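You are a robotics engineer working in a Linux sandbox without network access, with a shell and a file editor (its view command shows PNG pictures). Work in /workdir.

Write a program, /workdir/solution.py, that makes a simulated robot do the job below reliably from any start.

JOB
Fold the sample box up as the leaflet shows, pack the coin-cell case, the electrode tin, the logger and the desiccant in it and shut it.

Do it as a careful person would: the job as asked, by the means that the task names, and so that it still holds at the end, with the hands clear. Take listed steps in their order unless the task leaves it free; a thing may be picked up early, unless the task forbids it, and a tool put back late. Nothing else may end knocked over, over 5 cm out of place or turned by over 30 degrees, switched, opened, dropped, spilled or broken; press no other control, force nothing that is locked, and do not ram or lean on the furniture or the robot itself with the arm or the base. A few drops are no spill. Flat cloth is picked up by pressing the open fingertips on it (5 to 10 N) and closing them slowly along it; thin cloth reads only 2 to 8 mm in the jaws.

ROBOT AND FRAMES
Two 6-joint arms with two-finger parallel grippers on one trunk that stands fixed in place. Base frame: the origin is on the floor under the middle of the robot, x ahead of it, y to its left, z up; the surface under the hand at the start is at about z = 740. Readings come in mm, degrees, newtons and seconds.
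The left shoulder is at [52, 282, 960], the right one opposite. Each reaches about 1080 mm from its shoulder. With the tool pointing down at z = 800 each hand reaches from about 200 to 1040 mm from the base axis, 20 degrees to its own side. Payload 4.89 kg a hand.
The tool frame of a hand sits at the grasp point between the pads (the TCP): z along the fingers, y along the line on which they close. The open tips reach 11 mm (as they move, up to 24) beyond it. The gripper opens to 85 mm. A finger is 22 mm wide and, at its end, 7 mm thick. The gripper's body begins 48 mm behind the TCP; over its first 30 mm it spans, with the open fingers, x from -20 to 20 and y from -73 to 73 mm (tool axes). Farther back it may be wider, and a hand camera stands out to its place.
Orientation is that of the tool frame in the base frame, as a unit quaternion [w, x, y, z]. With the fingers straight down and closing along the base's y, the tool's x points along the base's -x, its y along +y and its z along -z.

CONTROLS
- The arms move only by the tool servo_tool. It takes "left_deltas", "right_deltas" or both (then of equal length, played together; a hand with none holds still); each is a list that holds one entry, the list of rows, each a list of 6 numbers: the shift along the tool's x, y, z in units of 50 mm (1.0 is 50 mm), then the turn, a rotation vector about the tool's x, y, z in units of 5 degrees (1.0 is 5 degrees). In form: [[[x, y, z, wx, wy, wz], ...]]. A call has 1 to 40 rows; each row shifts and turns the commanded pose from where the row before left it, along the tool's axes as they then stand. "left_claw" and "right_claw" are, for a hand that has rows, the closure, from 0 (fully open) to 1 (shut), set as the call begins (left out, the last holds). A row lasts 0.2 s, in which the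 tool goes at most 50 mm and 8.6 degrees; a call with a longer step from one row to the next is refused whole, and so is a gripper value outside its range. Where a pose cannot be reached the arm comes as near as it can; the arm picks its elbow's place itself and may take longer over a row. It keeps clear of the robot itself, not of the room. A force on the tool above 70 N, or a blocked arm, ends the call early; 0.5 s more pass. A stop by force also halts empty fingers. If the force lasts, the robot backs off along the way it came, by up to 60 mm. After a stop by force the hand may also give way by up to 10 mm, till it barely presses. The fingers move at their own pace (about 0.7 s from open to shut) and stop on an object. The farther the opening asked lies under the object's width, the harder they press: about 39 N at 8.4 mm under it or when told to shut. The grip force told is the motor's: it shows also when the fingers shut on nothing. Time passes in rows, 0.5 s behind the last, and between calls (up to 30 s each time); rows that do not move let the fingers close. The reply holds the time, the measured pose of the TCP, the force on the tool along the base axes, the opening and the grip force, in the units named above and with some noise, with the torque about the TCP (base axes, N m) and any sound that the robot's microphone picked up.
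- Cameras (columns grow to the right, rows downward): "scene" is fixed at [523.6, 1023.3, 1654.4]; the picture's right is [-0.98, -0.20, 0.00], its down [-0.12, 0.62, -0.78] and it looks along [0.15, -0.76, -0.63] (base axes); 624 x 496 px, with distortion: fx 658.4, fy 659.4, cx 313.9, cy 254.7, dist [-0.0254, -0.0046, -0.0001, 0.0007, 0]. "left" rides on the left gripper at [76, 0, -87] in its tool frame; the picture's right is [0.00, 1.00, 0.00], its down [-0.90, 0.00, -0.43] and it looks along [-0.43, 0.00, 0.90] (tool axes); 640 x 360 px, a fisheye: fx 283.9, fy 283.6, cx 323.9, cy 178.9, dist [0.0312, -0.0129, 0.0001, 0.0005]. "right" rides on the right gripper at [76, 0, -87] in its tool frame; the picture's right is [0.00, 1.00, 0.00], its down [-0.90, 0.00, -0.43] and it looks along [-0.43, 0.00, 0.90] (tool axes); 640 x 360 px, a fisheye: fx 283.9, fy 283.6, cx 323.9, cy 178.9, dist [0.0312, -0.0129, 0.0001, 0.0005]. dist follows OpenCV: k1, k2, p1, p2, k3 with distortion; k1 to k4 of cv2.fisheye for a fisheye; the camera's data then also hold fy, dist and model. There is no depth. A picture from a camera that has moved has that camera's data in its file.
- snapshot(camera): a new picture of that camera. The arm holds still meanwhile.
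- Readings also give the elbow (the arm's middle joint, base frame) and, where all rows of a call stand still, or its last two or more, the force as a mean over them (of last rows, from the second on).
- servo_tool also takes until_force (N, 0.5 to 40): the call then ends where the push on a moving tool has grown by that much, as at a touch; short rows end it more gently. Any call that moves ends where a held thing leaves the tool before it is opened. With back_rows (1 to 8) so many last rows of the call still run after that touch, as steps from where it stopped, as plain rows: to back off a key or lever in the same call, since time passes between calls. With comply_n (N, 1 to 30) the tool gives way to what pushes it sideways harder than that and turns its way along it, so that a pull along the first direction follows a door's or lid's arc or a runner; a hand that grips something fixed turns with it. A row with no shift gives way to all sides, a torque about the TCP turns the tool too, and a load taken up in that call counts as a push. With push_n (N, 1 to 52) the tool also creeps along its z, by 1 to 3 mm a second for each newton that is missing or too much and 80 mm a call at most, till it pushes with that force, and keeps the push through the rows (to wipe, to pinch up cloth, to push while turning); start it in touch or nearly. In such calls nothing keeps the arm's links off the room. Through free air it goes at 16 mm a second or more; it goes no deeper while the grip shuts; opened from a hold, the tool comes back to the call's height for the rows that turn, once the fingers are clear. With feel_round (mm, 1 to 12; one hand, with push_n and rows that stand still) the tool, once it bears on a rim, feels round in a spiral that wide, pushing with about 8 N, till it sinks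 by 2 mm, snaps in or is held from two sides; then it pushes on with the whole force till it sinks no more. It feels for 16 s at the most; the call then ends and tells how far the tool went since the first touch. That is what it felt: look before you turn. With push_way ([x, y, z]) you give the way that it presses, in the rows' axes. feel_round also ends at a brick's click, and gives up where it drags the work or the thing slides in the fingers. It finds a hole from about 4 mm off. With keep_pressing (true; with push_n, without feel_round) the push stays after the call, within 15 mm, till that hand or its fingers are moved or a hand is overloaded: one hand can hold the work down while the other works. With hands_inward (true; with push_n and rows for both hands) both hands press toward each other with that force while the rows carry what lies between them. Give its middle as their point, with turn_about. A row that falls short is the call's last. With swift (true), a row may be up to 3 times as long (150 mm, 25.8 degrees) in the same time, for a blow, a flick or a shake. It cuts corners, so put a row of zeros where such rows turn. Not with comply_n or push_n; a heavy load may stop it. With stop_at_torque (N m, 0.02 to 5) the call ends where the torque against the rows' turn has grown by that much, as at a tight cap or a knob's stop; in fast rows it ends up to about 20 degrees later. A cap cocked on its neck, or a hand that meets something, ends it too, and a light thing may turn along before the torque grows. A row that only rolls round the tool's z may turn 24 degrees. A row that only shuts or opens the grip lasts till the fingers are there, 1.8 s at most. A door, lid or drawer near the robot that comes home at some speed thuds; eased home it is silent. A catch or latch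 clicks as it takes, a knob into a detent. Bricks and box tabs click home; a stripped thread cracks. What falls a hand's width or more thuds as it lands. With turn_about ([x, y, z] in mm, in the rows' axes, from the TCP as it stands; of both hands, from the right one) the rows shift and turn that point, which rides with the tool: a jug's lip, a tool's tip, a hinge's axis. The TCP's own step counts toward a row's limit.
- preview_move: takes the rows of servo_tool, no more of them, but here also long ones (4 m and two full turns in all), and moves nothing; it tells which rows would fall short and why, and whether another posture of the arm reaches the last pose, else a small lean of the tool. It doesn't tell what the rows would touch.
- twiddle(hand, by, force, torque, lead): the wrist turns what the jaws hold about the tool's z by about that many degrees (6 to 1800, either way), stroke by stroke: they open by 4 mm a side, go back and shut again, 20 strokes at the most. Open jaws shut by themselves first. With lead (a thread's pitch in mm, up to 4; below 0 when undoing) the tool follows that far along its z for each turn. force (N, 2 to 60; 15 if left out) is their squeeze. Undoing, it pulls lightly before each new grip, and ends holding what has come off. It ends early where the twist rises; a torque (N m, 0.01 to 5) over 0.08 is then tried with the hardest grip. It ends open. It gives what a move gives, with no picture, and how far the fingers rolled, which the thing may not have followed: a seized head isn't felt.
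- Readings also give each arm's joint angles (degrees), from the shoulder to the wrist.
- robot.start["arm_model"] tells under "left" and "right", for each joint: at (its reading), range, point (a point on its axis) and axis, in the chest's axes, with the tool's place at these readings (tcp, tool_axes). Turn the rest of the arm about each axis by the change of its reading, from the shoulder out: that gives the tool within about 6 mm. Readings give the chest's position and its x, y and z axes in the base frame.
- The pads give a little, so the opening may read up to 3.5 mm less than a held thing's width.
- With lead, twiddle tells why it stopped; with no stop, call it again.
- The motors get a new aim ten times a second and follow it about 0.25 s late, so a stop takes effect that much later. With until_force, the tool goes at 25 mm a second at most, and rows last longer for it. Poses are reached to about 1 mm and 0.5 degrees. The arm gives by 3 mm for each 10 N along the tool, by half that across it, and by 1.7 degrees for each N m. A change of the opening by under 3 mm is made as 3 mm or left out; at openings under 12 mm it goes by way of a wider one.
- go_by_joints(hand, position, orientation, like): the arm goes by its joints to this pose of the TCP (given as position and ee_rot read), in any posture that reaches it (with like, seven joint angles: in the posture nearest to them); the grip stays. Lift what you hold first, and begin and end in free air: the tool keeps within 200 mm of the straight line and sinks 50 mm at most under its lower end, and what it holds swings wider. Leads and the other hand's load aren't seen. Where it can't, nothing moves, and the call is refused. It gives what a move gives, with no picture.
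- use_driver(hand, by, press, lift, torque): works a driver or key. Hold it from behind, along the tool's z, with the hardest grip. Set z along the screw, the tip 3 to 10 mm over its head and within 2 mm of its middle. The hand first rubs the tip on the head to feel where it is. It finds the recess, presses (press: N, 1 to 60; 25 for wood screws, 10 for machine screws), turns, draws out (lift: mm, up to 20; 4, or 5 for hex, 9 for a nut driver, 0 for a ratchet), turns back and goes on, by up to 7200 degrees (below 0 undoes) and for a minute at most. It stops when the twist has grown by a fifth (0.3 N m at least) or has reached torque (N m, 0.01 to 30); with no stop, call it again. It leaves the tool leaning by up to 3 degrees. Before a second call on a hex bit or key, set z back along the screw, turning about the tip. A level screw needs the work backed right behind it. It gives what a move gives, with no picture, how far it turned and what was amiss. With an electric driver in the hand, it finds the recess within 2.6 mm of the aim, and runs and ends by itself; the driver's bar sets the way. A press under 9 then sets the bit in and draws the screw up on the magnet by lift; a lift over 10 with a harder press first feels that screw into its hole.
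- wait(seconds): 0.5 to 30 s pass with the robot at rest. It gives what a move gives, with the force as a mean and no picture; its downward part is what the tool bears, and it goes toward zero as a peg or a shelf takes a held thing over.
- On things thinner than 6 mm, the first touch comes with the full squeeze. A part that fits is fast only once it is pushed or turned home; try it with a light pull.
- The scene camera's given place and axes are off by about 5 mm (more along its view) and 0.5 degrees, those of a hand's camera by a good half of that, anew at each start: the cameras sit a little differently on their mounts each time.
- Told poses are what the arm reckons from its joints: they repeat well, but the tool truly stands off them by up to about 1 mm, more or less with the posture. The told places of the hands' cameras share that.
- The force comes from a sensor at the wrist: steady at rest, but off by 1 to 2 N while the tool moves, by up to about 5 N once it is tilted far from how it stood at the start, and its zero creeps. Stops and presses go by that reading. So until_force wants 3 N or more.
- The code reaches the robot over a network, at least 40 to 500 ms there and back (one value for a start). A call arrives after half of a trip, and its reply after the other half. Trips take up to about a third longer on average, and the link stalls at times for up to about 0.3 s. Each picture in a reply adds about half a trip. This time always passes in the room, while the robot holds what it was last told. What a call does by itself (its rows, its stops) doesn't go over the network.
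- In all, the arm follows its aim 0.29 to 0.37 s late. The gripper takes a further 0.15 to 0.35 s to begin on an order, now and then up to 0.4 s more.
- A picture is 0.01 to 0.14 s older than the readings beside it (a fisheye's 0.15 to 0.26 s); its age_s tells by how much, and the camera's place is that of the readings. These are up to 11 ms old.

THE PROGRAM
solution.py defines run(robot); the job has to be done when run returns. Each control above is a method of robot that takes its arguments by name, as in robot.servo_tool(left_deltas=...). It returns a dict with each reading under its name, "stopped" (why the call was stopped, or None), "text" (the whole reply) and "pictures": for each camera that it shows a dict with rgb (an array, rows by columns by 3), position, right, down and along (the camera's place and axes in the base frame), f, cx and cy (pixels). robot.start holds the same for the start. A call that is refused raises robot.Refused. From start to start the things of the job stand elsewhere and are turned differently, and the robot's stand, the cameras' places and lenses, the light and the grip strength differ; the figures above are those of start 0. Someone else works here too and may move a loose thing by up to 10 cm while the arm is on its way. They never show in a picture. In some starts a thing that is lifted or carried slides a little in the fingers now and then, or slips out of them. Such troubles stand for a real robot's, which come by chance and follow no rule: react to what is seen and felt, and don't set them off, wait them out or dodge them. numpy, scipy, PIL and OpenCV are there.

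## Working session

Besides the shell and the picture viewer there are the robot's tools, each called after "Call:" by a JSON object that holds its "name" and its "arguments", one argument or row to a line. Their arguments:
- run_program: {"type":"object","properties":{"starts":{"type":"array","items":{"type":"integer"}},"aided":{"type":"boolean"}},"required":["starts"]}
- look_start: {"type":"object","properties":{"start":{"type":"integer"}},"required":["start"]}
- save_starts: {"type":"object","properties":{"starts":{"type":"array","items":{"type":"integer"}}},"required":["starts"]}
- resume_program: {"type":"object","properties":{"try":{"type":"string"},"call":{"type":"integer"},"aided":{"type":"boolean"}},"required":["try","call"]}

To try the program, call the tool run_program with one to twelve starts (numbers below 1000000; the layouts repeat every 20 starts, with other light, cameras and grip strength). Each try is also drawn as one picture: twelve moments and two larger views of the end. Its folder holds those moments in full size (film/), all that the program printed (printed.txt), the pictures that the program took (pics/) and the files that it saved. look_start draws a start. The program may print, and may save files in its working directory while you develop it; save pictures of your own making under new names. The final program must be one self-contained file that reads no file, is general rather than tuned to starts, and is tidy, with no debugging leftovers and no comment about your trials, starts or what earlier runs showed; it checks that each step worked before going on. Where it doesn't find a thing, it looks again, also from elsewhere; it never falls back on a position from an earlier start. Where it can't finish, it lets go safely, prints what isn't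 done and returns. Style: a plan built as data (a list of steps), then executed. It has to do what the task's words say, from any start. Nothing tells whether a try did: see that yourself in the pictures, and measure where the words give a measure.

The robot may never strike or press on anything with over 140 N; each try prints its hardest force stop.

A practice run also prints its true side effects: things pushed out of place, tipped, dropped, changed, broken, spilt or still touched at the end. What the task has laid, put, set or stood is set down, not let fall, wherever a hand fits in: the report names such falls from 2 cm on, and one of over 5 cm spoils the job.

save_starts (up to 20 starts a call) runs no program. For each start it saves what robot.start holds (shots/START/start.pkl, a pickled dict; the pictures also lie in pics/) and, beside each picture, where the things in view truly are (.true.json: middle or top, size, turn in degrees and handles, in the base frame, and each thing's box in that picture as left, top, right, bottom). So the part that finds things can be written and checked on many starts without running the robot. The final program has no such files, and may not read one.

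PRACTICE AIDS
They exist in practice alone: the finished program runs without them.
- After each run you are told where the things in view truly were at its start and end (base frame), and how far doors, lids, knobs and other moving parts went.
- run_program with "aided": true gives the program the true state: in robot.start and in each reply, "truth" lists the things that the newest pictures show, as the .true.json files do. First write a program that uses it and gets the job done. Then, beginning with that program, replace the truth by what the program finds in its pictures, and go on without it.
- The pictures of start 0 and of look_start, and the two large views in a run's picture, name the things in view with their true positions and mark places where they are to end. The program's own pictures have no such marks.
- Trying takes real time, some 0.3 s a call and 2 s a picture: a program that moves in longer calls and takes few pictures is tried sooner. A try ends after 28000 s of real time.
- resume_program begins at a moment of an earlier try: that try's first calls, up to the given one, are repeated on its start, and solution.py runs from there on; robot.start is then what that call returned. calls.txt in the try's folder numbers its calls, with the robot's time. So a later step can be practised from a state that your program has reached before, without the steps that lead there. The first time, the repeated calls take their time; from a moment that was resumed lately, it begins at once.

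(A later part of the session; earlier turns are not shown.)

```bash
cd /workdir; cat src/c_*; cat src/d_*
```

```text
# ---------------------------------------------------------------- moving

# The tip is the middle of the shut fingertips; step is the longest shift in one row on the way there.
Pose = namedtuple("Pose", "tip axes step", defaults=(None, 45))


def at(x, y, z, axes=None, step=45):
    return Pose(vec(x, y, z), axes, step)


def slowly(pose, step):
    return pose._replace(step=step)


def tool(camera=180, lean=0, toward=0):
    """Fingers down with the camera at this bearing, then leaned with the wrist toward the other bearing."""
    return turn((-sin(toward), cos(toward), 0), lean) @ turn(EZ, camera - 180) @ np.diag([-1.0, 1, -1])


SHOULDERS = {"left": vec(60, 420), "right": vec(60, -420)}
REACH, FULL_REACH = 895, 918


def overstretch(hand, points):
    """How far these points of the base frame lie beyond the arm's easy reach over the bench."""
    return np.maximum(np.linalg.norm(np.asarray(points)[..., :2] - SHOULDERS[hand], axis=-1) - REACH, 0)


class Arms:
    """Moves the hands through poses that are given in the frame of a box."""

    STIFFNESS = 2.7

    def __init__(self, robot):
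        self.robot, self.state = robot, robot.start
        self.frame = BENCH_FRAME
        self.aims = {hand: self.measured(hand) for hand in HANDS}
        self.pinned, self.clicks = {}, 0

    def measured(self, hand):
        w, *xyz = self.state[f"{hand}_ee_rot"]
        return vec(*self.state[f"{hand}_position"]), Rotation.from_quat([*xyz, w]).as_matrix()

    def world(self, pose, frame=None):
        frame = frame or self.frame
        axes = frame.axes @ pose.axes * [1, frame.mirror, 1]
        return frame.world(pose.tip) - axes[:, 2] * TIP, axes

    def local(self, place, axes):
        return Pose(self.frame.local(place + axes[:, 2] * TIP), self.frame.axes.T @ axes * [1, self.frame.mirror, 1])

    def taken_from(self, frame, pose):
        return slowly(self.local(*self.world(pose, frame)), pose.step)

    def tip(self, hand):
        return self.local(*self.measured(hand)).tip

    def aim(self, hand):
        return self.local(*self.aims[hand])

    def force(self, hand):
        return self.frame.axes.T @ self.state[f"{hand}_contact_force"]

    def gap(self, hand):
        return self.state[f"{hand}_finger_gap"]

    def within_reach(self, hand, pose):
        """The pose, drawn in toward the shoulder if the arm doesn't reach that far at its height."""
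        out = self.frame.world(pose.tip)[:2] - SHOULDERS[hand]
        excess = max(0, 1 - np.sqrt(FULL_REACH ** 2 - (pose.tip[2] + 50) ** 2) / np.linalg.norm(out))
        return pose._replace(tip=pose.tip - excess * vec(*out, 0) @ self.frame.axes)

    def above(self, hand, height, step=45):
        x, y, z = self.aim(hand).tip
        return self.within_reach(hand, at(x, y, max(z, height), step=step))

    def stay(self, hand, rows):
        return [self.aim(hand)] * rows

    def unloaded(self, hand):
        """The measured pose, less what the arm gives under its load."""
        place, axes = self.measured(hand)
        force = vec(*self.state[f"{hand}_contact_force"])
        return place - force / self.STIFFNESS * (np.linalg.norm(force) > 6), axes

    def settle(self, hand):
        """Counts the hand's next moves from where it is measured to be."""
        self.aims[hand] = self.unloaded(hand)

    def pin(self, hand, pose):
        """Keeps the hand aimed at this pose while the other one works."""
        self.pinned[hand] = self.world(pose)

    def path(self, hand, way, swing):
        poses, last = [], self.aim(hand)
        for pose in way:
            spin = np.zeros(3) if pose.axes is None else turn_between(last.axes, pose.axes)
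            shift = pose.tip - last.tip
            rows = int(np.ceil(max(np.linalg.norm(shift) / pose.step, np.linalg.norm(spin) / swing, 0.5) - 1e-6))
            poses += [Pose(last.tip + shift * k / rows, last.axes @ turn(spin, k / rows)) for k in range(1, rows + 1)]
            last = poses[-1]
        return poses

    def rows(self, hand, poses, count):
        rows = []
        for place, axes in map(self.world, poses):
            before, held = self.aims[hand]
            rows.append([*map(float, held.T @ (place - before) / 50), *map(float, turn_between(held, axes) / 5)])
            self.aims[hand] = (place, axes)
        return [rows + [[0.0] * 6] * (count - len(rows))]

    def move(self, hand, way, gap=None, **options):
        return self.move_both({hand: way}, {} if gap is None else {hand: gap}, **options)

    def move_both(self, ways, gaps=(), swing=8.5, carrying=False, touch=None):
        """Plays the ways together. Tells whether they were ended by a touch of the force asked for."""
        self.pinned = {hand: aim for hand, aim in self.pinned.items() if hand not in ways}
        paths = {hand: self.path(hand, way, swing) for hand, way in ways.items()}
        options = {f"{hand}_claw": float(np.clip(1 - gap / 85, 0, 1)) for hand, gap in dict(gaps).items()}
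        if touch:
            options["until_force"] = touch
        while paths:
            for hand, aim in self.pinned.items():
                if np.linalg.norm(aim[0] - self.aims[hand][0]) > 0.1:
                    paths[hand] = self.path(hand, [self.local(*aim)], swing)
            done = min(40, max(map(len, paths.values())))
            deltas = {f"{hand}_deltas": self.rows(hand, path[:done], done) for hand, path in paths.items()}
            self.state = self.robot.servo_tool(**deltas, **options)
            self.clicks += self.state["text"].count("click")
            stop = self.state["stopped"]
            if not stop and any(np.linalg.norm(self.unloaded(h)[0] - self.aims[h][0]) > 15 for h in paths):
                stop = "a pose is out of reach"
            if stop:
                for hand in HANDS:
                    self.settle(hand)
                if "as much as was asked" in stop:
                    return True
                if carrying or "left the tool" not in stop:
                    raise Trouble(stop)
                done = int(stop.split("row ")[1].split()[0]) - 1
                paths = {hand: self.path(hand, path[done:] or path[-1:], 8.55) for hand, path in paths.items()}
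            else:
                paths = {hand: path[done:] for hand, path in paths.items() if path[done:]}
        return False


# ---------------------------------------------------------------- keeping track

SURVEY = [(440, 230, 300, 180), (620, 200, 300, 90), (590, 390, 300, 180), (770, 330, 300, 180)]
SECOND_SURVEY = [(500, 480, 280, 180), (780, 480, 280, 180), (600, 160, 280, 180), (560, 300, 280, 100)]


class Job:
    """What is known of the bench, the box and the things, and the looks that keep it up to date."""

    def __init__(self, robot):
        self.robot, self.arms = robot, Arms(robot)
        self.references, self.mounts = {}, {hand: np.zeros(6) for hand in HANDS}
        self.box = self.bench = self.back = self.front = None
        self.expected, self.places, self.fallen = {}, {}, set()

    def adopt(self, box):
        for thing in filter(self.packed, THINGS):
            x, y, yaw = self.places[thing]
            self.places[thing] = vec(*box.world(self.box.local((x, y, 0)))[:2], yaw + box.pose[2] - self.box.pose[2])
        self.box = self.arms.frame = box
        self.back, self.front = HANDS[::box.mirror]

    def angle(self, crease):
        return self.box.angles[crease]

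    def over(self, x, y, z, bearing=180, step=45):
        """A pose with the fingers down over a point of the base frame."""
        return self.arms.taken_from(BENCH_FRAME, at(x, y, z, tool(bearing), step))

    def see(self, hand):
        view = View(hand, self.robot.snapshot(camera=hand)["pictures"][hand], self.arms.gap(hand), self.references)
        view.mount(self.mounts[hand])
        return view

    def lift_hands(self, height):
        arms = self.arms
        ways = {h: [arms.above(h, 15, step=12), arms.above(h, height)] for h in HANDS}
        arms.move_both(ways, {h: 20 for h in HANDS if arms.gap(h) < 12})

    def park_other(self, hand):
        """Takes the other hand out to its own side."""
        other, side = ("right", -1) if hand == "left" else ("left", 1)
        spot = self.over(600, 420 * side, 230)
        if np.linalg.norm(self.arms.aim(other).tip - spot.tip) > 20:
            self.arms.move(other, [self.arms.above(other, 230), spot])
        return other

    def see_over_lid(self):
        """A picture from low behind the box, in which a lid that isn't quite down stands out against the bench."""
        self.arms.move(self.back, [at(0, 260, 110, tool(180, 40, 90))] * 3)
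        return self.see(self.back)

    def see_from(self, x, half_span, height, bearing=180, y=0.0):
        """Pictures from both hands, held to either side of a point."""
        self.lift_hands(min(height, 200 if self.box and self.angle("back wall") > 15 else 120))
        ways = {hand: [self.over(x, y + half_span * s, height, bearing * s)] * 3 for hand, s in zip(HANDS, (1, -1))}
        self.arms.move_both(ways, dict.fromkeys(HANDS, 85))
        return [self.see(hand) for hand in HANDS]

    def spot_things(self, views):
        """Notes where the things are. Gives those that were seen."""
        seen = []
        for thing in THINGS:
            sightings = [s for view in views for s in thing.sightings(view) if s[1] < (6 if thing.round else 9)]
            if sightings:
                self.places[thing] = min(sightings, key=lambda s: s[1])[0]
                seen.append(thing)
        return seen

    def survey(self):
        """Finds the blank and the things, maps the bench and works out how the cameras sit on the hands."""
        views = []
        for stations in (SURVEY, SECOND_SURVEY):
            views += [view for station in stations for view in self.see_from(*station)]
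            guesses = [search_box(views[2:], Box(640, 0, yaw), 240, np.arange(-88, 89, 8)) for yaw in (0, 180)]
            box = max((fit_box(views, guess) for guess in guesses), key=lambda fit: fit[1])[0]
            box, share = fit_box(views, Box(*box.pose), mounts=self.mounts)
            self.spot_things(views)
            if share > 0.6 and len(self.places) == len(THINGS):
                break
        if share < 0.6:
            self.mounts = {hand: np.zeros(6) for hand in HANDS}
            raise Trouble("the blank is not in sight")
        self.box = box
        self.adopt(box)
        self.bench = Bench(views, box, self.places)

    def look(self, focus):
        """Measures the box, the creases last worked on and the things, from either side of Y = focus."""
        x, y, _ = self.box.world((0, focus, 0))
        raised = max(self.angle("back wall"), self.expected.get("back wall", 0)) > 15
        self.lift_hands(220 if raised else 120)
        views = []
        for station in ((x - 25, 215, 260 if raised else 220), (x - 70, 170, 300)):
            views += self.see_from(*station, y=y)
            box, share = read_creases(views, self.box, self.expected) if self.expected else follow_box(views, self.box)
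            if share > 0.5:
                break
        if share < 0.35:
            raise Trouble("the box is not in sight")
        self.adopt(box)
        self.expected = {}
        if self.angle("lid") < 60:
            self.spot_things(views)
        else:
            self.adopt(read_lid(self.see_over_lid(), box))

    def confirm(self, hand):
        """Makes sure, with this hand's camera, that the box is still where it was."""
        box, share = follow_box([self.see(hand)], self.box)
        if share > 0.35 and (np.abs(box.pose - self.box.pose) > (8, 8, 3)).any():
            self.adopt(box)
            raise Trouble("the box has been moved")

    def packed(self, thing):
        """Whether a thing was put in the box and lies clear of where the wings and the flap come down."""
        if thing not in self.places or thing in self.fallen:
            return False
        x, y, _ = self.box.local(thing.points(self.places[thing])).T
        return np.abs(x).max() < 75 and y.min() > -70 and y.max() < 88


# ---------------------------------------------------------------- handling the things

GRIP_HEIGHT, CARRY_HEIGHT, OVER_LID = 4, 80, 190
BESIDE_LID = 138
WALLS = [point for u in range(-80, 81, 5) for point in ((83, u, 0), (-83, u, 0), (u, -81, 0), (u, 85, 0))]


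def find(job, thing):
    """Looks for a thing from all round the bench."""
    job.places.pop(thing, None)
    x, y, _ = job.box.pose
    for station in [(x, 300, 280, 180, y), (x, 130, 280, 180, y), *SURVEY, *SECOND_SURVEY]:
        if thing in job.spot_things(job.see_from(*station)):
            return
    raise Trouble(f"the {thing.name} is not in sight")


Grip = namedtuple("Grip", "room neighbour bearing width")


def best_grip(job, thing):
    """The grip across the thing if the fingers have room for it, else the roomiest one."""
    x, y, yaw = job.places[thing]
    obstacles = {other: other.points(place) for other, place in job.places.items() if other is not thing}
    if job.angle("inner wall") > 60:
        obstacles[None] = job.box.world(WALLS)
    ways = [(yaw, thing.size[1]), (yaw + 90, thing.size[0])]
    grips = []
    for bearing, width in [(b, thing.size[0]) for b in (180, 150, 210, 120, 240, 90)] if thing.round else ways:
        grip = Grip(3, None, 180 + wrap(bearing, 180), width)
        for other, points in obstacles.items():
            local = np.abs((points[:, :2] - (x, y)) @ turn(EZ, bearing)[:2, :2])
            room = (local - (11, width / 2 + 18)).max(1).min()
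            grip = grip._replace(room=room, neighbour=other) if room < grip.room else grip
        grips.append(grip)
    return max(grips, key=lambda grip: grip.room)


def hover(job, thing):
    """Brings a hand over a thing, as seen from close above. Gives the hand and its grip."""
    arms = job.arms
    for _ in range(4):
        if thing not in job.places:
            find(job, thing)
        place, bearing = job.places[thing][:2], best_grip(job, thing).bearing
        hand = HANDS[int(place[1] < 0)]
        job.park_other(hand)
        height = OVER_LID if job.angle("back wall") > 15 else 100
        way = [arms.within_reach(hand, job.over(*place, z, bearing)) for z in (height, 100, 100, 100)]
        arms.move(hand, [arms.above(hand, height)] + way, gap=85)
        if thing not in job.spot_things([job.see(hand)]):
            find(job, thing)
        elif np.linalg.norm(job.places[thing][:2] - place) < 20:
            return hand, best_grip(job, thing)
    raise Trouble(f"the {thing.name} doesn't show from close by")


def set_down(job, hand, floor):
    """Lowers what the hand holds till it stands, and lets go."""
    arms = job.arms
    x, y, _ = arms.aim(hand).tip
    arms.move(hand, [at(x, y, floor + 28, step=25)], carrying=True)
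    arms.settle(hand)
    arms.move(hand, [at(x, y, floor + GRIP_HEIGHT - 2, step=5)], touch=5)
    arms.move(hand, arms.stay(hand, 4) + [arms.above(hand, 40, step=15)] + [arms.above(hand, 110)] * 3, arms.gap(hand) + 7)


def pick_up(job, thing, hand, grip):
    arms = job.arms
    x, y, _ = job.places[thing]
    arms.settle(hand)
    arms.move(hand, [job.over(x, y, 66, grip.bearing)] * 2, gap=min(grip.width + 14, 85))
    if arms.move(hand, [job.over(x, y, GRIP_HEIGHT, grip.bearing, 5)], touch=8):
        raise Trouble(f"the fingers met something beside the {thing.name}")
    arms.move(hand, arms.stay(hand, 4), gap=grip.width - 9)
    if abs(arms.gap(hand) - grip.width + 1) > 5:
        arms.move(hand, arms.stay(hand, 3), gap=min(arms.gap(hand) + 14, 85))
        raise Trouble(f"the {thing.name} is not in the fingers")


def carry(job, thing, hand, grip, way, floor):
    """Picks up the thing under the hand, takes it along the way and sets it down."""
    arms = job.arms
    pick_up(job, thing, hand, grip)
    yaw, start = job.places.pop(thing)[2], arms.aim(hand)
    way = [arms.above(hand, 20, step=10), arms.above(hand, way[0].tip[2], step=30)] + [slowly(pose, 30) for pose in way]
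    try:
        arms.move(hand, way, carrying=True)
        set_down(job, hand, floor)
    except Trouble:
        if abs(arms.gap(hand) - grip.width + 1) < 4:
            over_start = arms.within_reach(hand, at(*start.tip[:2], OVER_LID, start.axes))
            arms.move(hand, [arms.above(hand, OVER_LID), over_start, at(*start.tip[:2], CARRY_HEIGHT)])
            set_down(job, hand, 0)
        else:
            job.fallen.add(thing)
        raise
    turned = turn_between(arms.world(way[-1])[1].T, arms.world(start)[1].T)[2]
    job.places[thing] = vec(*job.box.world(way[-1].tip)[:2], yaw + turned)
    job.spot_things([job.see(hand)])


def set_aside(job, thing, areas):
    """Moves a thing to the nearest free spot that is well outside these areas."""
    hand, grip = hover(job, thing)
    place = job.places[thing]
    spots = Bench.GRID[::3, ::3].reshape(-1, 3)
    free = (job.bench.room(spots) > thing.radius + 30) & (overstretch(hand, spots) == 0)
    free &= (np.abs(spots[:, 1]) < 580) & (spots[:, 1] * place[1] > 0)
    for box, area in areas:
        free &= area.distance(box, spots) > thing.radius + 20
    for other, its_place in job.places.items():
        if other is not thing:
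            free &= np.linalg.norm(spots[:, :2] - its_place[:2], axis=1) > thing.radius + other.radius + 30
    if not free.any():
        raise Trouble(f"there is no free spot for the {thing.name}")
    x, y, _ = min(spots[free], key=lambda spot: np.linalg.norm(spot[:2] - place[:2]))
    carry(job, thing, hand, grip, [job.over(x, y, 30, grip.bearing)], 0)


def way_to_slot(job, thing, hand):
    """Low, away from the back of the bench and round the raised lid; over it only where the arm doesn't reach round."""
    x, y, _ = job.box.local((*job.places[thing][:2], BENCH_Z))
    beside = BESIDE_LID if x > 40 else -BESIDE_LID
    detour = [(beside, y), (beside, 80)] if y > 90 else [(min(x, BESIDE_LID), y)]
    way = [(*point, CARRY_HEIGHT) for point in (*detour, thing.slot)]
    if y > 90 and overstretch(hand, job.box.world(way[:-1])).any():
        return [(*thing.slot, OVER_LID), way[-1]]
    return way


def pack(job, things):
    """Packs the first of these things that isn't in the box. One that has fallen in gets one try at being set right."""
    thing = next(thing for thing in things if not job.packed(thing))
    hand, grip = hover(job, thing)
    if job.packed(thing):
        return
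    job.fallen.discard(thing)
    if grip.room < 0 and grip.neighbour and not job.packed(grip.neighbour):
        set_aside(job, grip.neighbour, [(job.box, work_area(job))])
        hand, grip = hover(job, thing)
    axes = tool() if grip.width == thing.size[1] else tool(90 if hand == job.back else -90)
    carry(job, thing, hand, grip, [at(*point, axes) for point in way_to_slot(job, thing, hand)], CARD)


# ---------------------------------------------------------------- making room

# Where the fingers need bare bench for each fold.
FINGER_SPOTS = {
    **{f"{side} side": [(166 * s, -22), (166 * s, 32)] for side, s in SIDES.items()},
    **{f"{side} {end} ear": [(148 * s, 115 * e)] for side, s in SIDES.items() for end, e in ENDS.items()},
    **{f"{side} wing": [(152 * s, 228), (152 * s, 282)] for side, s in SIDES.items()},
    "front wall": [(-26, -229), (26, -229)],
    "flap": [(-26, 382), (26, 382)],
}


def finger_spots(job):
    """Those of the folds that are still to come."""
    spots = [(x, y, 0) for crease, spots in FINGER_SPOTS.items() if job.angle(crease) < 30 for x, y in spots]
    return np.array(spots + [(0, 0, 0)], float)


def work_area(job):
    return Area([*job.box.corners(), *finger_spots(job)])


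def in_the_way(job, areas):
    return [thing for thing, place in job.places.items()
            if any(area.distance(box, thing.points(place)).min() < 6 for box, area in areas)]


def clear_away(job, areas):
    """Sets aside the things within these areas. Tells whether there were any."""
    things = in_the_way(job, areas)
    for thing in things:
        set_aside(job, thing, areas + [(job.box, work_area(job))])
    return bool(things)


def awkwardness(job, box):
    """The work goes best with the blank square to the robot, within reach, and with bench under all fingers."""
    spots = finger_spots(job)
    points = box.world(spots)
    room = job.bench.room(points).min()
    beyond = np.where(spots[:, 1] > -50, overstretch(job.back, points), overstretch(job.front, points)).max()
    askew, aside = abs(wrap(box.pose[2], 180)), abs(box.world((0, 76, 0))[1])
    return 3 * max(0, 14 - room) + 3 * beyond + 2 * max(0, askew - 3) + 0.3 * max(0, aside - 60)


def route(start, end, count):
    return [start.changed(start.pose + (end.pose - start.pose) * k / count) for k in range(1, count + 1)]


def swept(job, target):
    """The areas that have to be clear for the box to go to the target and be worked on there."""
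    footprint = Area(job.box.corners())
    return [(box, footprint) for box in route(job.box, target, 5) if target is not job.box] + [(target, work_area(job))]


def best_place(job):
    """Where the box is to stand: where it is, unless another place is clearly better."""
    box = job.box
    now = awkwardness(job, box)
    if now < 30:
        return box
    square = box.pose[2] - wrap(box.pose[2], 180)
    options = [box.changed((x, y, square + yaw))
               for x in range(440, 820, 8) for y in range(-200, 201, 20) for yaw in (-7, -3, 0, 3, 7)]
    costs = np.array([awkwardness(job, b) + 0.03 * np.abs(b.pose - box.pose).sum() for b in options])
    good = np.argsort(costs)[:250]
    best = options[min(good, key=lambda i: costs[i] + 15 * len(in_the_way(job, swept(job, options[i]))))]
    return best if awkwardness(job, best) < now - 20 else box


def slide_box(job, target):
    """Takes the box by a side that stands up and slides it over the bench."""
    arms, hand = job.arms, job.back
    side = max(SIDES, key=lambda side: job.angle(f"{side} side") > 60)
    handle = at(SIDES[side] * (84 + 30 * cos(job.angle(f"{side} side"))), 30, 30, tool(90), 20)
    other = job.park_other(hand)
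    arms.move(hand, [at(*handle.tip[:2], 100, handle.axes)], gap=34)
    job.confirm(other)
    arms.settle(hand)
    arms.move(hand, [handle])
    arms.move(hand, arms.stay(hand, 4), gap=0)
    rows = int(max(np.abs(target.pose - job.box.pose) / (10, 10, 2))) + 1
    try:
        arms.move(hand, [arms.taken_from(box, handle) for box in route(job.box, target, rows)])
    finally:
        job.adopt(target)
    arms.move(hand, arms.stay(hand, 4) + [arms.above(hand, 100)], gap=30)


def make_room(job, focus):
    """Sees to it that the box stands well and that nothing lies where the fingers go."""
    for _ in range(3):
        target = best_place(job)
        if clear_away(job, swept(job, target)):
            job.look(focus)
        if target is job.box:
            return
        slide_box(job, target)
        job.look(focus)
```

```bash
cd /workdir; cat src/e_*; cat src/f_*; cat dev/aid.py; cat dev/sab.py
```

```text
# ---------------------------------------------------------------- folding

def hold_down(job, hand, x, y, lean, gap, brace=0):
    """Presses the box on the bench with open fingertips, the wrist leaning away from the other hand."""
    arms = job.arms
    bearing, other = (-90, job.back) if hand == job.front else (90, job.front)
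    axes = tool(bearing, lean, bearing)
    arms.move(hand, [at(x, y, 130, axes), at(x, y, 90)], gap)
    job.confirm(other)
    arms.settle(hand)
    arms.move(hand, [at(x, y, 10, axes, 30), at(x, y, -14, step=8)])
    force = arms.force(hand)
    if force[2] < 15 or arms.tip(hand)[2] > 9:
        raise Trouble("the holding hand doesn't bear on the card")
    arms.pin(hand, Pose(vec(x, y, -14) + vec(force[0] + brace, force[1], 0) / arms.STIFFNESS, axes))


class Fold:
    """The poses of a hand that works on a panel of this length, which points out from its crease along the bench."""

    def __init__(self, crease, middle, out, length, axes):
        self.crease, self.middle, self.out, self.length, self.axes = crease, vec(*middle, 0), vec(*out, 0), length, axes

    def beside(self, distance, z, finger=0, yaw=0, roll=0, step=45):
        """The fingers' narrow sides face the crease, and the hand is turned about the corner of one finger."""
        corner, turned = np.cross(EZ, self.out) * 22 * finger, turn(EZ, yaw) @ turn(self.out, roll)
        tip = self.middle + self.out * distance + EZ * z + corner - turned @ (corner - 11 * self.out)
        return Pose(tip, turned @ self.axes, step)

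    def pushing(self, angle, radius, along=0, step=45):
        """The fingertips' edge lies on the panel's outer face."""
        distance, z = radius * cos(angle) + CARD / 2 * sin(angle), radius * sin(angle) + CARD / 2 * (1 - cos(angle))
        return Pose(self.beside(distance, z).tip + EY * along, self.axes, step)

    def pry(self, job, hand, bite=8):
        """Presses one finger against the panel's edge, lifts the edge by friction and slips the other one under.

        Gives the way that does the lifting, up to about 50 degrees.
        """
        arms, edge = job.arms, self.length
        inner = edge - bite
        arms.move(hand, [self.beside(edge + 8, 100, 1, 5), self.beside(edge + 8, 20, 1, 5)] + [self.beside(edge + 8, 14, 1, 5)] * 2, 30)
        arms.settle(hand)
        if job.angle(self.crease) > 12:
            return [self.beside(edge + 6, 3, step=8), self.beside(0.6 * edge, 0.35 * edge, step=12)]
        arms.move(hand, [self.beside(edge + 6, -1.5, 1, 5, step=5), self.beside(inner, -1.5, 1, 5, step=5)])
        for further in (4, 8):
            if arms.force(hand) @ self.out < 6:
                arms.move(hand, [self.beside(inner - further, -1.5, 1, 5)])
        offset = (arms.tip(hand) - self.beside(edge, 0, 1, 5).tip) @ self.out
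        if arms.force(hand) @ self.out < 4 or abs(offset) > 9:
            arms.move(hand, [self.beside(edge + 10, 3, 1, 5, step=8)])
            raise Trouble(f"the finger didn't find the edge of the {self.crease}")
        job.adopt(job.box.changed((*job.box.world(offset * self.out)[:2], job.box.pose[2])))
        way = [self.beside(inner, -1.5, 1, 5), self.beside(inner, 7, 1, 5, 8), self.beside(inner, 0, -1, -3, 8)]
        for angle, ease, twist in ((16, 0, 1), (26, 1, 0.5), (36, 3, 0), (48, 5, 0)):
            way.append(self.beside((inner + ease) * cos(angle), edge * sin(angle) - 7, -1, -3 * twist, 8 * twist))
        return way


def fold_side(job):
    """Folds the handier of the sides that are still down, far enough over for it to spring back upright."""
    arms, hand = job.arms, job.back
    spots = {side: [(s * x, y, 0) for x, y in rectangle(135, 168, -30, 40)] for side, s in SIDES.items()}
    down = [side for side in SIDES if job.angle(f"{side} side") < SIDE_UP]
    points = {side: job.box.world(spots[side]) for side in down}
    side = max(down, key=lambda side: min(job.bench.room(points[side]).min(), 8) - overstretch(hand, points[side]).max())
    if clear_away(job, [(job.box, Area(spots[side]))]):
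        job.look(TRAY)
    s = SIDES[side]
    hold_down(job, job.front, -18 * s, -35, 25, 52, brace=8 * s)
    job.expected = {f"{side} side": 90, f"{side} back ear": -34, f"{side} front ear": -34}
    fold = Fold(f"{side} side", (84 * s, 5), (s, 0), 51, tool())
    way = fold.pry(job, hand)
    arms.move(hand, way + [Pose(fold.beside(12, 32).tip + 10 * EY, tool(), 12), fold.pushing(115, 38, 25, 12)])
    arms.move(hand, [fold.pushing(angle, 42, 25) for angle in (130, 140, 147, 155)], gap=0)
    x, _, z = arms.tip(hand)
    reached = np.degrees(np.arctan2(z - 1.4, x * s - 95)) + 2.3
    arms.move(hand, [fold.pushing(155 + np.clip(1.1 * (154 - reached), -4, 8), 42, 25)] * 22)
    arms.move(hand, [fold.pushing(125, 42, 25), at(115 * s, 30, 50), at(120 * s, 30, 90)], gap=12)


def fold_ear(job, side, end):
    """Sweeps an ear in and presses it toward its side; at the front, sets that side upright again."""
    arms, s, e = job.arms, SIDES[side], ENDS[end]
    if end == "back":
        hand = job.back
        hold_down(job, job.front, 0, -35, 25, 56)
    else:
        hand = job.front
        hold_down(job, job.back, 0, 25, 20, 70)
    job.expected = {f"{side} {end} ear": 87, f"{side} side": 86}

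    def spot(x, y, z=17, step=45):
        return at(x * s, y * e, z, tool(), step)

    arms.move(hand, [spot(136, 106, 100)] + [spot(136, 106, 75)] * 2, gap=0)
    arms.settle(hand)
    sweep = [spot(*xy) for xy in ((122, 124), (98, 128), (72, 124), (52, 106), (46, 80), (48, 62))]
    arms.move(hand, [spot(136, 106, step=30), *sweep] + [spot(58, 60, step=6)] * 15)
    arms.move(hand, [spot(44, 66), spot(42, 100), spot(45, 115, 45), spot(60, 115, 75)], gap=10)
    if end == "front":
        nudge = [spot(118, 55, 80), spot(118, 55, 36)] + [spot(95, 55, 36, 8)] * 3 + [spot(112, 55, 36, 8), spot(112, 55, 80)]
        arms.move(hand, nudge, gap=14)


def fold_front_wall(job):
    """Stands the front wall up against the ears and breaks the crease of the wall top over them."""
    arms, hand = job.arms, job.front
    hold_down(job, job.back, 0, 25, 20, 70)
    job.expected = {"front wall": 49, "wall top": 34, "inner wall": 1}
    fold = Fold("front wall", (0, -89), (0, -1), 107, tool(-90))
    way = fold.pry(job, hand, bite=6)
    way += [fold.beside(50, 85, step=20), fold.beside(25, 90, step=15), fold.beside(2, 92, step=12)]
    way += [fold.beside(-43 * sin(angle), 54 + 43 * cos(angle)) for angle in (15, 30, 45, 60, 72, 80)]
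    arms.move(hand, way + way[-1:] * 10)
    arms.move(hand, [fold.beside(-20, 95), fold.beside(20, 115), fold.beside(75, 100)])


def roll_front_wall(job):
    """Rolls the inner wall over between the open fingers, squeezes the two walls together and clicks the tabs home."""
    arms, hand = job.arms, job.front
    hold_down(job, job.back, 0, 25, 20, 70)
    job.expected = {"front wall": 89, "wall top": 89, "inner wall": 90}

    def outer_finger(y, z, lean, gap=44, step=5):
        axes = tool(180, lean, -90)
        return Pose(vec(0, y, z) + vec(0, cos(lean), sin(lean)) * gap / 2 + axes[:, 2] * tips_drawn_back(gap), axes, step)

    arms.move(hand, [at(0, -200, 150, tool(180, 30, -90)), outer_finger(-174, 45, 50, step=45)], gap=44)
    arms.settle(hand)
    arms.move(hand, [outer_finger(-154, 32, 50, step=45), outer_finger(-99, 42, 50, step=15)])
    for way in (((-99, 35, 42),), ((-97, 29, 34),), ((-94, 24, 26), (-91, 16, 15))):
        arms.move(hand, [outer_finger(*spot) for spot in way])
    arms.move(hand, [outer_finger(-91, 14, 8, 22, 45)] * 2, gap=22)
    arms.move(hand, [at(0, -82, 15, tool())] * 3 + [at(0, -83, 18), at(0, -85, 22)] + [at(0, -86, 23)] * 2, gap=0)
    y, flat = arms.tip(hand)[1], arms.gap(hand) < 13
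    if flat:
        arms.move(hand, [at(0, y, 3, step=5)])
    arms.move(hand, [at(0, y, 17)] * 3 + [at(0, y, 70)], gap=30)
    if not flat:
        raise Trouble("the inner wall didn't come flat against the front wall")
    for x in (0, -46, 46):
        if x == 0 or arms.clicks < 2:
            arms.move(hand, [at(x, y, 70)] * 2 + [at(x, y, 56), at(x, y, 43, step=5)], gap=0)
            arms.move(hand, [at(x, y, 70)])
    arms.move(hand, [arms.above(hand, 100)], gap=20)


def fold_wing(job, side):
    """Folds a wing nearly flat on the lid, so that it springs back to just past upright."""
    arms, hand, s = job.arms, job.back, SIDES[side]
    hold_down(job, job.front, -12 * s, 212, 21, 46, brace=8 * s)
    job.expected = {f"{side} wing": 95}
    fold = Fold(f"{side} wing", (79.6 * s, 255), (s, 0), 42, tool())
    way = fold.pry(job, hand)
    arms.move(hand, way + [Pose(fold.beside(10, 26).tip + 8 * EY, tool(), 12), fold.pushing(115, 29, 13, 12)])
    arms.move(hand, [fold.pushing(angle, 33, 13) for angle in (130, 142, 153, 163) + (168,) * 24], gap=0)
    arms.move(hand, [fold.pushing(150, 33, 13), fold.pushing(125, 33, 13), at(111 * s, 268, 41), at(116 * s, 268, 90)], 12)


def fold_flap(job):
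    """Folds the flap only a little past upright: it is to spring out against the front wall and keep the lid shut."""
    arms, hand = job.arms, job.back
    hold_down(job, job.front, 0, 205, 21, 50)
    job.expected = {"flap": 52}
    fold = Fold("flap", (0, 308.2), (0, 1), 43, tool(90))
    arms.move(hand, fold.pry(job, hand) + [fold.beside(10, 26, step=12), fold.pushing(110, 30, step=12)])
    arms.move(hand, [at(0, 335, 30, step=15), at(0, 365, 42, step=15), at(0, 375, 70)], gap=40)


def fold_back_wall(job):
    """Takes the lid by its flap, stands the back wall up and lets it down again as far as it springs back."""
    arms, hand, flap = job.arms, job.back, job.angle("flap")
    hold_down(job, job.front, 0, -15, 27, 60)
    job.expected = {"back wall": 31, "lid": 0, "flap": flap}

    def pinch(angle, depth=21, step=45):
        slope, radius = angle + np.interp(angle, (38, 90), (flap, 38)), 219.2 + min(angle / 8, 2.5)
        tip = vec(0, 89 + radius * cos(angle) + depth * cos(slope), 1.4 + radius * sin(angle) + depth * sin(slope))
        return Pose(tip, tool(180, 90 - slope, 90), step)

    start = max(job.angle("back wall"), 0)
    arms.move(hand, [pinch(start, 120), pinch(start, 60)], gap=34)
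    arms.settle(hand)
    arms.move(hand, [pinch(start, step=15)])
    arms.move(hand, [pinch(start)] * 3, gap=0)
    arms.move(hand, [pinch(angle) for angle in [*np.arange(start + 5, 88, 5), *[88] * 9]], carrying=True)
    arms.move(hand, [pinch(angle) for angle in (*range(82, 39, -6), 38)], carrying=True)
    arms.move(hand, [pinch(38)] * 3 + [pinch(38, 70)], gap=40)


# ---------------------------------------------------------------- shutting

LID_LENGTH, HINGE_HEIGHT = 168, 52.7


def against_front_wall(y, z, step=45):
    """The front hand, leaning, with the edge of its fingertips at this point."""
    axes = tool(-90, 45, -90)
    return Pose(vec(0, y, z) + axes[:, 0] * 11 + axes[:, 2] * tips_drawn_back(50), axes, step)


def behind_lid(y, z, lean=40, offset=7, step=45):
    """The back hand, open by 70 mm, with the inner face of its front finger this far behind a point."""
    axes = tool(180, lean, 90)
    return Pose(vec(0, y, z) + (35 + offset) * vec(0, cos(lean), -sin(lean)) + axes[:, 2] * tips_drawn_back(70), axes, step)


def on_lid(opening, radius, step=45):
    y, z = 89 - radius * cos(opening), HINGE_HEIGHT + radius * sin(opening)
    return behind_lid(y + CARD / 2 * sin(opening), z + CARD / 2 * cos(opening), step=step)


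def astride_hinge(opening, y, step):
    """One finger of the back hand on the back wall, the other one on the lid."""
    lean = opening + np.degrees(np.arcsin((1.4 - 2 * sin(opening) + 11 * cos(opening)) / 70))
    return behind_lid(y, 41.7, lean, -70, step)


def astride_flap(opening, beyond, hinge, lift=0, tilt=23, step=45):
    """One finger of the front hand, open by 60 mm, on the lid; the other one lower and this far beyond its edge."""
    forward, up = vec(0, -cos(opening), sin(opening)), vec(0, sin(opening), cos(opening))
    axes = tool(180, tilt - opening, -90)
    middle = forward * (LID_LENGTH + beyond - 30 * cos(tilt)) + up * (CARD / 2 + lift - 30 * sin(tilt))
    return Pose(vec(0, hinge, HINGE_HEIGHT) + middle + axes[:, 2] * tips_drawn_back(60), axes, step)


def shut_lid(job):
    """The back hand brings the lid down; the front hand takes it over, tucks the flap in and presses it home."""
    arms, back, front = job.arms, job.back, job.front
    arms.move(front, [against_front_wall(-130, 150), against_front_wall(-115, 70)], gap=50)
    job.confirm(back)
    job.expected = {"back wall": 88, "lid": 92, "flap": 86}
    arms.settle(front)
    arms.move(front, [against_front_wall(-110, 46), against_front_wall(-91.5, 46, 10)])
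    arms.move(back, [behind_lid(340, 260), behind_lid(340, 95)], gap=70)
    arms.settle(back)
    arc = [behind_lid(89 + 205 * cos(a) + 1.4 * sin(a), 1.4 + 205 * sin(a) - 1.4 * cos(a)) for a in range(26, 91, 8)]
    arms.move(back, [behind_lid(290, 85), *arc])
    arms.move(back, [on_lid(80, 140), on_lid(70, 125), on_lid(60, 110), on_lid(50, 96)])
    arms.move(back, [on_lid(44, 88), on_lid(38, 80, 10), astride_hinge(30, 93, 8), astride_hinge(24, 91.5, 6)], swing=3)

    arms.move(front, [against_front_wall(-125, 46, 15), at(0, -170, 130, tool(-135, 30, -90)),
                      astride_flap(24, 50, 89, 50), astride_flap(24, 32, 89, 22)], gap=60)
    arms.settle(front)
    arms.move_both({front: [astride_flap(24, 32, 89, 8, step=8), astride_flap(22, 30, 88, step=5)],
                    back: [astride_hinge(24, 88, 1)]})
    arms.move(back, [behind_lid(87.5, 47, 46, -70)], swing=4)
    for opening, beyond, hinge, step in ((21, 10, 86, 7), (20, 0, 85, 5), (19, -7, 84, 5)):
        arms.move_both({front: [astride_flap(opening, beyond, hinge, step=step)],
                        back: [behind_lid(hinge - 0.5, 47, 46, -70, 0.5)]}, swing=4)
    arms.move(front, [astride_flap(14, -7, 84, step=5), astride_flap(9.5, -7, 84, step=5)])
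    arms.move(front, [astride_flap(9.5, 4, 84, step=5), astride_flap(9, 9, 84, tilt=14, step=5)], swing=3)
    arms.move(front, [astride_flap(a, 10, 84, tilt=a + 3) for a in (7, 5, 3, 1) + (-1.5,) * 8])

    tip = arms.aim(back).tip
    arms.move(back, [Pose(tip + (0, 6, 2), step=3), Pose(tip + (0, 40, 30), step=15), Pose(tip + (0, 100, 130))])
    arms.move(front, [arms.above(front, 64, step=3), arms.above(front, 120)])


# ---------------------------------------------------------------- the plan

# The focus is the Y on which the looks are centred; with room, the box is first put where the fingers can get at it.
Step = namedtuple("Step", "name action arguments done focus room", defaults=(False,))

TRAY, LID, WHOLE = 15, 170, 60
DOUBLE_WALL = ("front wall", "wall top", "inner wall")
SIDE_UP = 75
TRIES = 4


def folded(least, *creases):
    return lambda job: sum(map(job.angle, creases)) >= least


def sides_up(count):
    return lambda job: sum(job.angle(f"{side} side") >= SIDE_UP for side in SIDES) >= count


def packed(things):
    return lambda job: all(map(job.packed, things))


PLAN = [
    Step("fold up one side", fold_side, (), sides_up(1), TRAY),
    Step("fold up the other side", fold_side, (), sides_up(2), TRAY, room=True),
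    *[Step(f"fold in the {side} {end} ear", fold_ear, (side, end), folded(72, f"{side} {end} ear"), TRAY, room=True)
      for end in ("back", "front") for side in ("near", "far")],
    Step("fold up the front wall", fold_front_wall, (), folded(65, *DOUBLE_WALL), TRAY, room=True),
    Step("roll the inner wall over", roll_front_wall, (), folded(255, *DOUBLE_WALL), TRAY),
    *[Step(f"fold up the {side} wing", fold_wing, (side,), folded(90, f"{side} wing"), LID, room=True) for side in SIDES],
    Step("fold up the flap", fold_flap, (), folded(38, "flap"), LID, room=True),
    Step("fold up the back wall", fold_back_wall, (), folded(20, "back wall"), LID),
    *[Step(f"pack the {thing.name}", pack, (THINGS[:i + 1],), packed(THINGS[:i + 1]), WHOLE)
      for i, thing in enumerate(THINGS)],
    Step("shut the lid", shut_lid, (), folded(177, "back wall", "lid"), WHOLE),
]


def attempt(job, name, action, *arguments):
    try:
        action(*arguments)
    except (Trouble, job.robot.Refused) as trouble:
        print(f"{name}: {trouble}")
        return False
    return True


def work(job, step):
    if step.room:
        make_room(job, step.focus)
    step.action(job, *step.arguments)


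def look_twice(job, step):
    return any(attempt(job, step.name, job.look, step.focus) for _ in range(2))


def carry_out(job, plan):
    """Works on each step till a look shows it done. Gives the steps that are left."""
    focus = None
    for i, step in enumerate(plan):
        in_sight = step.focus == focus or look_twice(job, step)
        focus = step.focus
        for _ in range(TRIES):
            if in_sight and not step.done(job):
                attempt(job, step.name, work, job, step)
                in_sight = look_twice(job, step)
        if not (in_sight and step.done(job)):
            return plan[i:]
    return []


def run(robot):
    job = Job(robot)
    surveyed = any(attempt(job, "survey", job.survey) for _ in range(2))
    left = carry_out(job, PLAN) if surveyed else PLAN
    attempt(job, "clear the hands", job.lift_hands, 220)
    print("Not done: " + "; ".join(step.name for step in left) if left else "The box is packed and shut.")


# ---- development logging
np.set_printoptions(suppress=True,precision=1,linewidth=250)
_log=open('log.txt','w',buffering=1)
def L(*a): print(*a,file=_log)
SH={'right side':'RS','left side':'LS','right front ear':'RFE','left front ear':'LFE','right back ear':'RBE','left back ear':'LBE','front wall':'FW','wall top':'WT','inner wall':'IW','back wall':'BW','lid':'LID','lid flap':'FL','right lid wing':'RW','left lid wing':'LW'}
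_T={}; _J=[None]; _N=[0]
def _mine(n,m):
    n=n.replace('lid wing','wing').replace('lid flap','flap')
    return n.replace('right','far' if m>0 else 'near').replace('left','near' if m>0 else 'far')
def _sh(n): return {'far wing':'FWG','near wing':'NWG'}.get(n) or (''.join(w[0] for w in n.split()).upper() if ' ' in n else n)
class _R:
    def __init__(s,r): s.r=r; s.start=r.start; s.Refused=r.Refused; s.note(r.start)
    def note(s,o):
        s.fresh={}
        for t in o.get('truth',[]): _T[t['name']]=t; s.fresh[t['name']]=t
        return o
    def snapshot(s,**k):
        _N[0]+=1; o=s.note(s.r.snapshot(**k))
        import json
        try: print(json.dumps([_N[0],_J[0].arms.gap(k['camera']),{t['name']:[*t['centre'],t['yaw']] for t in o.get('truth',[]) if t['name'] in [x.name for x in THINGS]+['sample box']}]),file=open('truth.jsonl','a'))
        except Exception as e: L('LOGERR',repr(e))
        return o
    def wait(s,**k): _N[0]+=1; return s.note(s.r.wait(**k))
    def servo_tool(s,**k):
        _N[0]+=1; o=s.note(s.r.servo_tool(**k))
        ex=[l for l in o['text'].split('\n') if not l.startswith(('time','left_','right_','chest','left joints','right joints','stopped','stops so'))]
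        if o['stopped'] or ex: L('   !',_N[0],(o['stopped'] or '')[:110],*ex)
        return o
def _truth(job,T=None):
    o=''
    for n,t in (T or _T).items():
        if 'now' in t and abs(t['now'])>0.6: o+='%s=%.0f '%(_sh(_mine(n[11:],job.box.mirror)),t['now'])
    t=_T.get('sample box')
    if t: o='box%s y%.0f '%(job.box.local(t['centre'])[:2],wrap(t['yaw']-job.box.pose[2]))+o
    return o
_mb=Arms.move_both
def _move_both(s,ways,gaps=(),**k):
    import sys
    f=sys._getframe(1)
    if f.f_code.co_name=='move': f=f.f_back
    try: return _mb(s,ways,gaps,**k)
    finally:
        if f.f_code.co_name not in ('see_from','lift_hands'):
            o='   m%d %s:%d'%(_N[0],f.f_code.co_name,f.f_lineno)
            for h in ways: o+=' |%s %s e%s F%s g%.0f'%(h[0],s.tip(h),s.tip(h)-s.aim(h).tip,s.force(h),s.gap(h))
            L(o,_truth(_J[0],s.robot.fresh) if _J[0].box and _T else '')
Arms.move_both=_move_both
_fb=follow_box; _S=[0]
def follow_box(v,b,c=()):
    r=_fb(v,b,c); _S[0]=r[1]; return r
_look=Job.look
def look(job,focus):
    ex=list(job.expected)
    try: _look(job,focus)
    finally:
        tr={_mine(n[11:],job.box.mirror):t['now'] for n,t in _T.items() if 'now' in t}
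        L('  look %d t%.0f %s q%.2f'%(_N[0],job.arms.state['time'],job.box.pose,_S[0]),' '.join('%s=%.0f/%.0f'%(_sh(c),job.angle(c),tr.get(c,-99)) for c in ex),'| true',_truth(job))
        o=' '.join('%s%s'%(t.name[:3],p[:2]-_T[t.name]['centre'][:2]) for t,p in job.places.items() if t.name in _T and np.abs(p[:2]-_T[t.name]['centre'][:2]).max()>4)
        o+=' '.join(' no-'+t.name[:3] for t in THINGS if t not in job.places)
        if o: L('     things off',o)
        import pickle; pickle.dump((job.box,job.mounts,job.references,{t.name:p for t,p in job.places.items()}).__getitem__(slice(1,4))+(job.box.pose,job.box.angles,ex),open('state%03d.pkl'%_N[0],'wb'))
Job.look=look
_conf=Job.confirm
def confirm(job,h):
    try: _conf(job,h)
    finally: L('   confirm %d q%.2f'%(_N[0],_S[0]))
Job.confirm=confirm
_att=attempt
def attempt(job,name,action,*a):
    _J[0]=job
    if action is work: L('STEP',name,_N[0])
    def act(*a):
        try: action(*a)
        except Exception as e: L('  TROUBLE',_N[0],repr(e)[:160]); raise
    return _att(job,name,act,*a)
_run=run
def run(robot):
    try: _run(_R(robot))
    except Exception:
        import traceback; L('TROUBLE CRASH',traceback.format_exc()); print('crash')
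    L('END',_J[0].arms.state['time'])

import random
_carry=carry; _sd=set_down; _bg=best_grip; _dropped=set(); _cur=[None]; _rng=[None]; _long=[None]
def carry(job,thing,hand,grip,way,floor):
    if _rng[0] is None: _rng[0]=random.Random(int(job.robot.start['pictures']['left']['rgb'].sum()))
    _cur[0]=None
    if floor and thing not in _dropped:
        _dropped.add(thing); _cur[0]=thing
        a,b=way[-2].tip,way[-1].tip; u=(a-b)/np.linalg.norm(a-b)
        d=0
        while np.abs(b+u*d)[:2].max()<84: d+=1
        k=_rng[0].uniform(0,d+30); L('SAB drop',thing.name,(b+u*k)[:2],'wall at',d,'k',round(k))
        way=way[:-1]+[way[-1]._replace(tip=b+u*k)]
    _carry(job,thing,hand,grip,way,floor)
def set_down(job,hand,floor):
    if _cur[0]:
        _cur[0]=None; job.arms.move(hand,job.arms.stay(hand,5),85); raise Trouble('test drop')
    _sd(job,hand,floor)
```

```bash
cd /workdir; grep -n -E "STEP|look|TROUBLE|click|SAB|thud" runs/041_start80/log.txt | cut -c1-330
```

```text
1:  look 21 t26 [657.   31.  172.1] q0.92  | true box[ 1.  -0.2] y-0 
2:STEP fold up one side 21
13:  look 36 t57 [656.1  30.5 171.6] q0.92 FS=89/88 FBE=-29/-29 FFE=-30/-29 | true box[0.9 0.4] y0 FBE=-29 FFE=-29 FS=88 
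14:STEP fold up the other side 36
22:  look 48 t76 [696.4  40.5 176.5] q0.99  | true box[0.6 0.4] y0 FBE=-29 FFE=-29 FS=88 
33:  look 63 t105 [696.2  39.7 177.8] q0.98 NS=90/90 NBE=-33/-34 NFE=-34/-34 | true box[ 0.8 -0.3] y0 FBE=-29 NBE=-34 NFE=-34 NS=90 FFE=-29 FS=88 
34:STEP fold in the near back ear 63
42:  look 75 t130 [696.9  40.4 178.2] q0.98 NBE=87/87 NS=82/82 | true box[1.1 0.3] y-0 FBE=-29 NBE=87 NFE=-34 NS=82 FFE=-29 FS=88 
43:STEP fold in the far back ear 75
54:  look 91 t153 [697.1  40.5 178.3] q0.98  | true box[1.  0.4] y-0 FBE=-29 NBE=87 NFE=-34 NS=82 FFE=-29 FS=88 
62:  look 103 t170 [697.3  40.6 178.2] q0.97  | true box[0.7 0.5] y-0 FBE=-29 NBE=87 NFE=-34 NS=82 FFE=-29 FS=88 
70:  look 115 t194 [696.1  40.5 177.9] q0.97 FBE=88/88 FS=82/81 | true box[0.9 0.5] y0 FBE=88 NBE=87 NFE=-34 NS=82 FFE=-29 FS=81 
71:STEP fold in the near front ear 115
80:  look 128 t219 [696.4  40.5 177.9] q0.99 NFE=87/87 NS=90/90 | true box[1.6 0.4] y0 FBE=88 NBE=87 NFE=87 NS=90 FFE=-29 FS=81 
81:STEP fold in the far front ear 128
90:  look 141 t246 [696.   40.3 177.9] q0.98 FFE=86/85 FS=90/89 | true box[1.  0.2] y0 FBE=88 NBE=87 NFE=87 NS=90 FFE=85 FS=89 
91:STEP fold up the front wall 141
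100:  look 154 t273 [696.4  39.2 178. ] q0.94 FW=47/48 WT=34/33 IW=2/1 | true box[1.6 0.1] y0 FBE=88 IW=1 WT=33 NBE=87 FW=48 NFE=87 NS=89 FFE=85 FS=88 
101:STEP roll the inner wall over 154
122:  look 179 t312 [696.3  39.9 178.1] q0.98 FW=90/90 WT=89/70 IW=90/107 | true box[ 1.6 -0.2] y-0 FBE=88 IW=107 WT=70 NBE=87 FW=90 NFE=90 NS=90 FFE=90 FS=90 
123:  look 184 t316 [696.5  39.6 178. ] q0.93  | true box[ 1.5 -0.5] y-0 FBE=88 IW=107 WT=70 NBE=87 FW=90 NFE=90 NS=90 FFE=90 FS=90 
124:STEP fold up the far wing 184
134:  look 198 t347 [698.4  39.4 177.1] q0.72 FWG=96/95 | true box[ 1.5 -0.7] y-0 FWG=95 FBE=88 IW=63 WT=52 NBE=87 FW=52 NFE=87 NS=90 FFE=86 FS=89 
135:STEP fold up the near wing 198
145:  look 212 t377 [693.2  40.1 178.9] q0.71 NWG=94/93 | true box[ 0.8 -0.9] y0 FWG=95 NWG=93 FBE=88 IW=63 WT=52 NBE=87 FW=51 NFE=87 NS=90 FFE=86 FS=89 
146:STEP fold up the flap 212
155:  look 225 t404 [693.2  42.7 178.8] q0.73 flap=49/52 | true box[1.9 0.6] y0 FWG=95 flap=52 NWG=93 FBE=88 IW=63 WT=52 NBE=87 FW=51 NFE=87 NS=90 FFE=86 FS=89 
157:STEP fold up the back wall 225
168:  look 240 t437 [694.2  40.7 178.9] q0.63 BW=32/84 lid=-3/-0 flap=49/46 | true box[ 0.8 -1.4] y0 FWG=95 flap=46 NWG=93 FBE=88 BW=84 IW=63 WT=52 NBE=87 FW=51 NFE=87 NS=90 FFE=86 FS=89 
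170:  look 245 t443 [693.7  40.6 178.9] q0.65  | true box[ 1.3 -1.4] y0 FWG=95 flap=46 NWG=93 FBE=88 BW=84 IW=63 WT=52 NBE=87 FW=51 NFE=87 NS=90 FFE=86 FS=89 
171:STEP pack the coin-cell case 245
174:SAB drop coin-cell case [46.5 52.8] wall at 120 k 80
180:  TROUBLE 252 Trouble('stopped in row 6 (right hand): the held thing left the tool; the commanded pose is now the measured one')
181:  look 257 t462 [694.   40.7 178.9] q0.65  | true box[ 1.  -1.3] y0 FWG=95 flap=46 NWG=93 FBE=88 BW=31 IW=63 WT=52 NBE=87 FW=51 NFE=87 NS=90 FFE=86 FS=89 
183:STEP pack the coin-cell case 257
194:  look 281 t500 [694.1  40.8 179. ] q0.64  | true box[ 0.9 -1.2] y0 FWG=95 flap=46 NWG=93 FBE=88 BW=31 IW=63 WT=52 NBE=87 FW=51 NFE=87 NS=90 FFE=86 FS=89 
196:STEP pack the electrode tin 281
199:SAB drop electrode tin [58.3 38.7] wall at 48 k 19
205:  TROUBLE 289 Trouble('test drop')
206:  look 294 t525 [694.9  40.4 178.8] q0.64  | true box[ 0.1 -1.6] y0 FWG=95 flap=46 NWG=93 FBE=88 BW=31 IW=63 WT=52 NBE=87 FW=51 NFE=87 NS=90 FFE=85 FS=88 
207:STEP pack the electrode tin 294
217:  look 310 t550 [694.1  39.8 178.9] q0.63  | true box[ 0.9 -2.2] y0 FWG=95 flap=46 NWG=93 FBE=86 BW=31 IW=63 WT=52 NBE=87 FW=51 NFE=87 NS=90 FFE=86 FS=88 
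218:STEP pack the logger 310
221:SAB drop logger [-36.  -63.2] wall at 55 k 34
227:  TROUBLE 318 Trouble('test drop')
228:  look 323 t572 [694.5  39.7 178.9] q0.62  | true box[ 0.4 -2.3] y0 FWG=95 flap=46 NWG=93 FBE=86 BW=31 IW=63 WT=54 NBE=87 FW=51 NFE=87 NS=90 FFE=86 FS=88 
229:STEP pack the logger 323
235:  TROUBLE 328 Trouble('the fingers met something beside the logger')
236:  look 333 t590 [694.4  40.3 178.9] q0.63  | true box[ 0.6 -1.7] y0 FWG=95 flap=46 NWG=93 FBE=86 BW=31 IW=63 WT=53 NBE=87 FW=50 NFE=88 NS=90 FFE=86 FS=89 
237:STEP pack the desiccant 333
240:SAB drop desiccant [ 44.6 -46.4] wall at 59 k 18
246:  TROUBLE 341 Trouble('test drop')
247:  look 346 t615 [694.5  40.2 178.9] q0.64  | true box[ 0.5 -1.8] y0 FWG=95 flap=46 NWG=93 FBE=86 BW=31 IW=63 WT=53 NBE=87 FW=50 NFE=88 NS=90 FFE=86 FS=89 
248:STEP pack the desiccant 346
257:  TROUBLE 390 Trouble("the desiccant doesn't show from close by")
258:  look 395 t672 [694.5  40.4 178.9] q0.64  | true box[ 0.5 -1.6] y0 FWG=95 flap=46 NWG=93 FBE=86 BW=31 IW=63 WT=53 NBE=87 FW=50 NFE=88 NS=90 FFE=86 FS=89 
259:STEP pack the desiccant 395
267:  TROUBLE 411 Trouble('the fingers met something beside the desiccant')
268:  look 416 t698 [694.2  40.3 178.9] q0.63  | true box[ 0.8 -1.7] y0 FWG=95 flap=46 NWG=93 FBE=86 BW=31 IW=63 WT=54 NBE=87 FW=50 NFE=88 NS=90 FFE=86 FS=89 
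269:STEP shut the lid 416
288:  look 443 t744 [694.3  39.  178.4] q0.47 BW=44/50 lid=50/52 flap=46/38 | true box[ 1.5 28. ] y1 FWG=95 flap=38 lid=52 NWG=93 FBE=88 BW=50 IW=63 WT=54 NBE=87 FW=41 NFE=87 NS=90 FFE=85 FS=89 
290:STEP shut the lid 443
311:  look 472 t797 [694.3  39.  178.4] q0.20 BW=44/51 lid=50/54 flap=46/39 | true box[1.9 8. ] y-0 FWG=103 flap=39 lid=54 NWG=32 FBE=121 BW=51 IW=61 WT=52 NBE=94 FW=40 NFE=91 NS=72 FFE=85 FS=90 
313:  TROUBLE 472 Trouble('the box is not in sight')
314:  look 481 t808 [694.3  39.  178.4] q0.20 BW=44/51 lid=50/54 flap=46/39 | true box[1.9 8. ] y-0 FWG=103 flap=39 lid=54 NWG=32 FBE=121 BW=51 IW=61 WT=52 NBE=94 FW=40 NFE=91 NS=72 FFE=85 FS=90 
316:  TROUBLE 481 Trouble('the box is not in sight')
```

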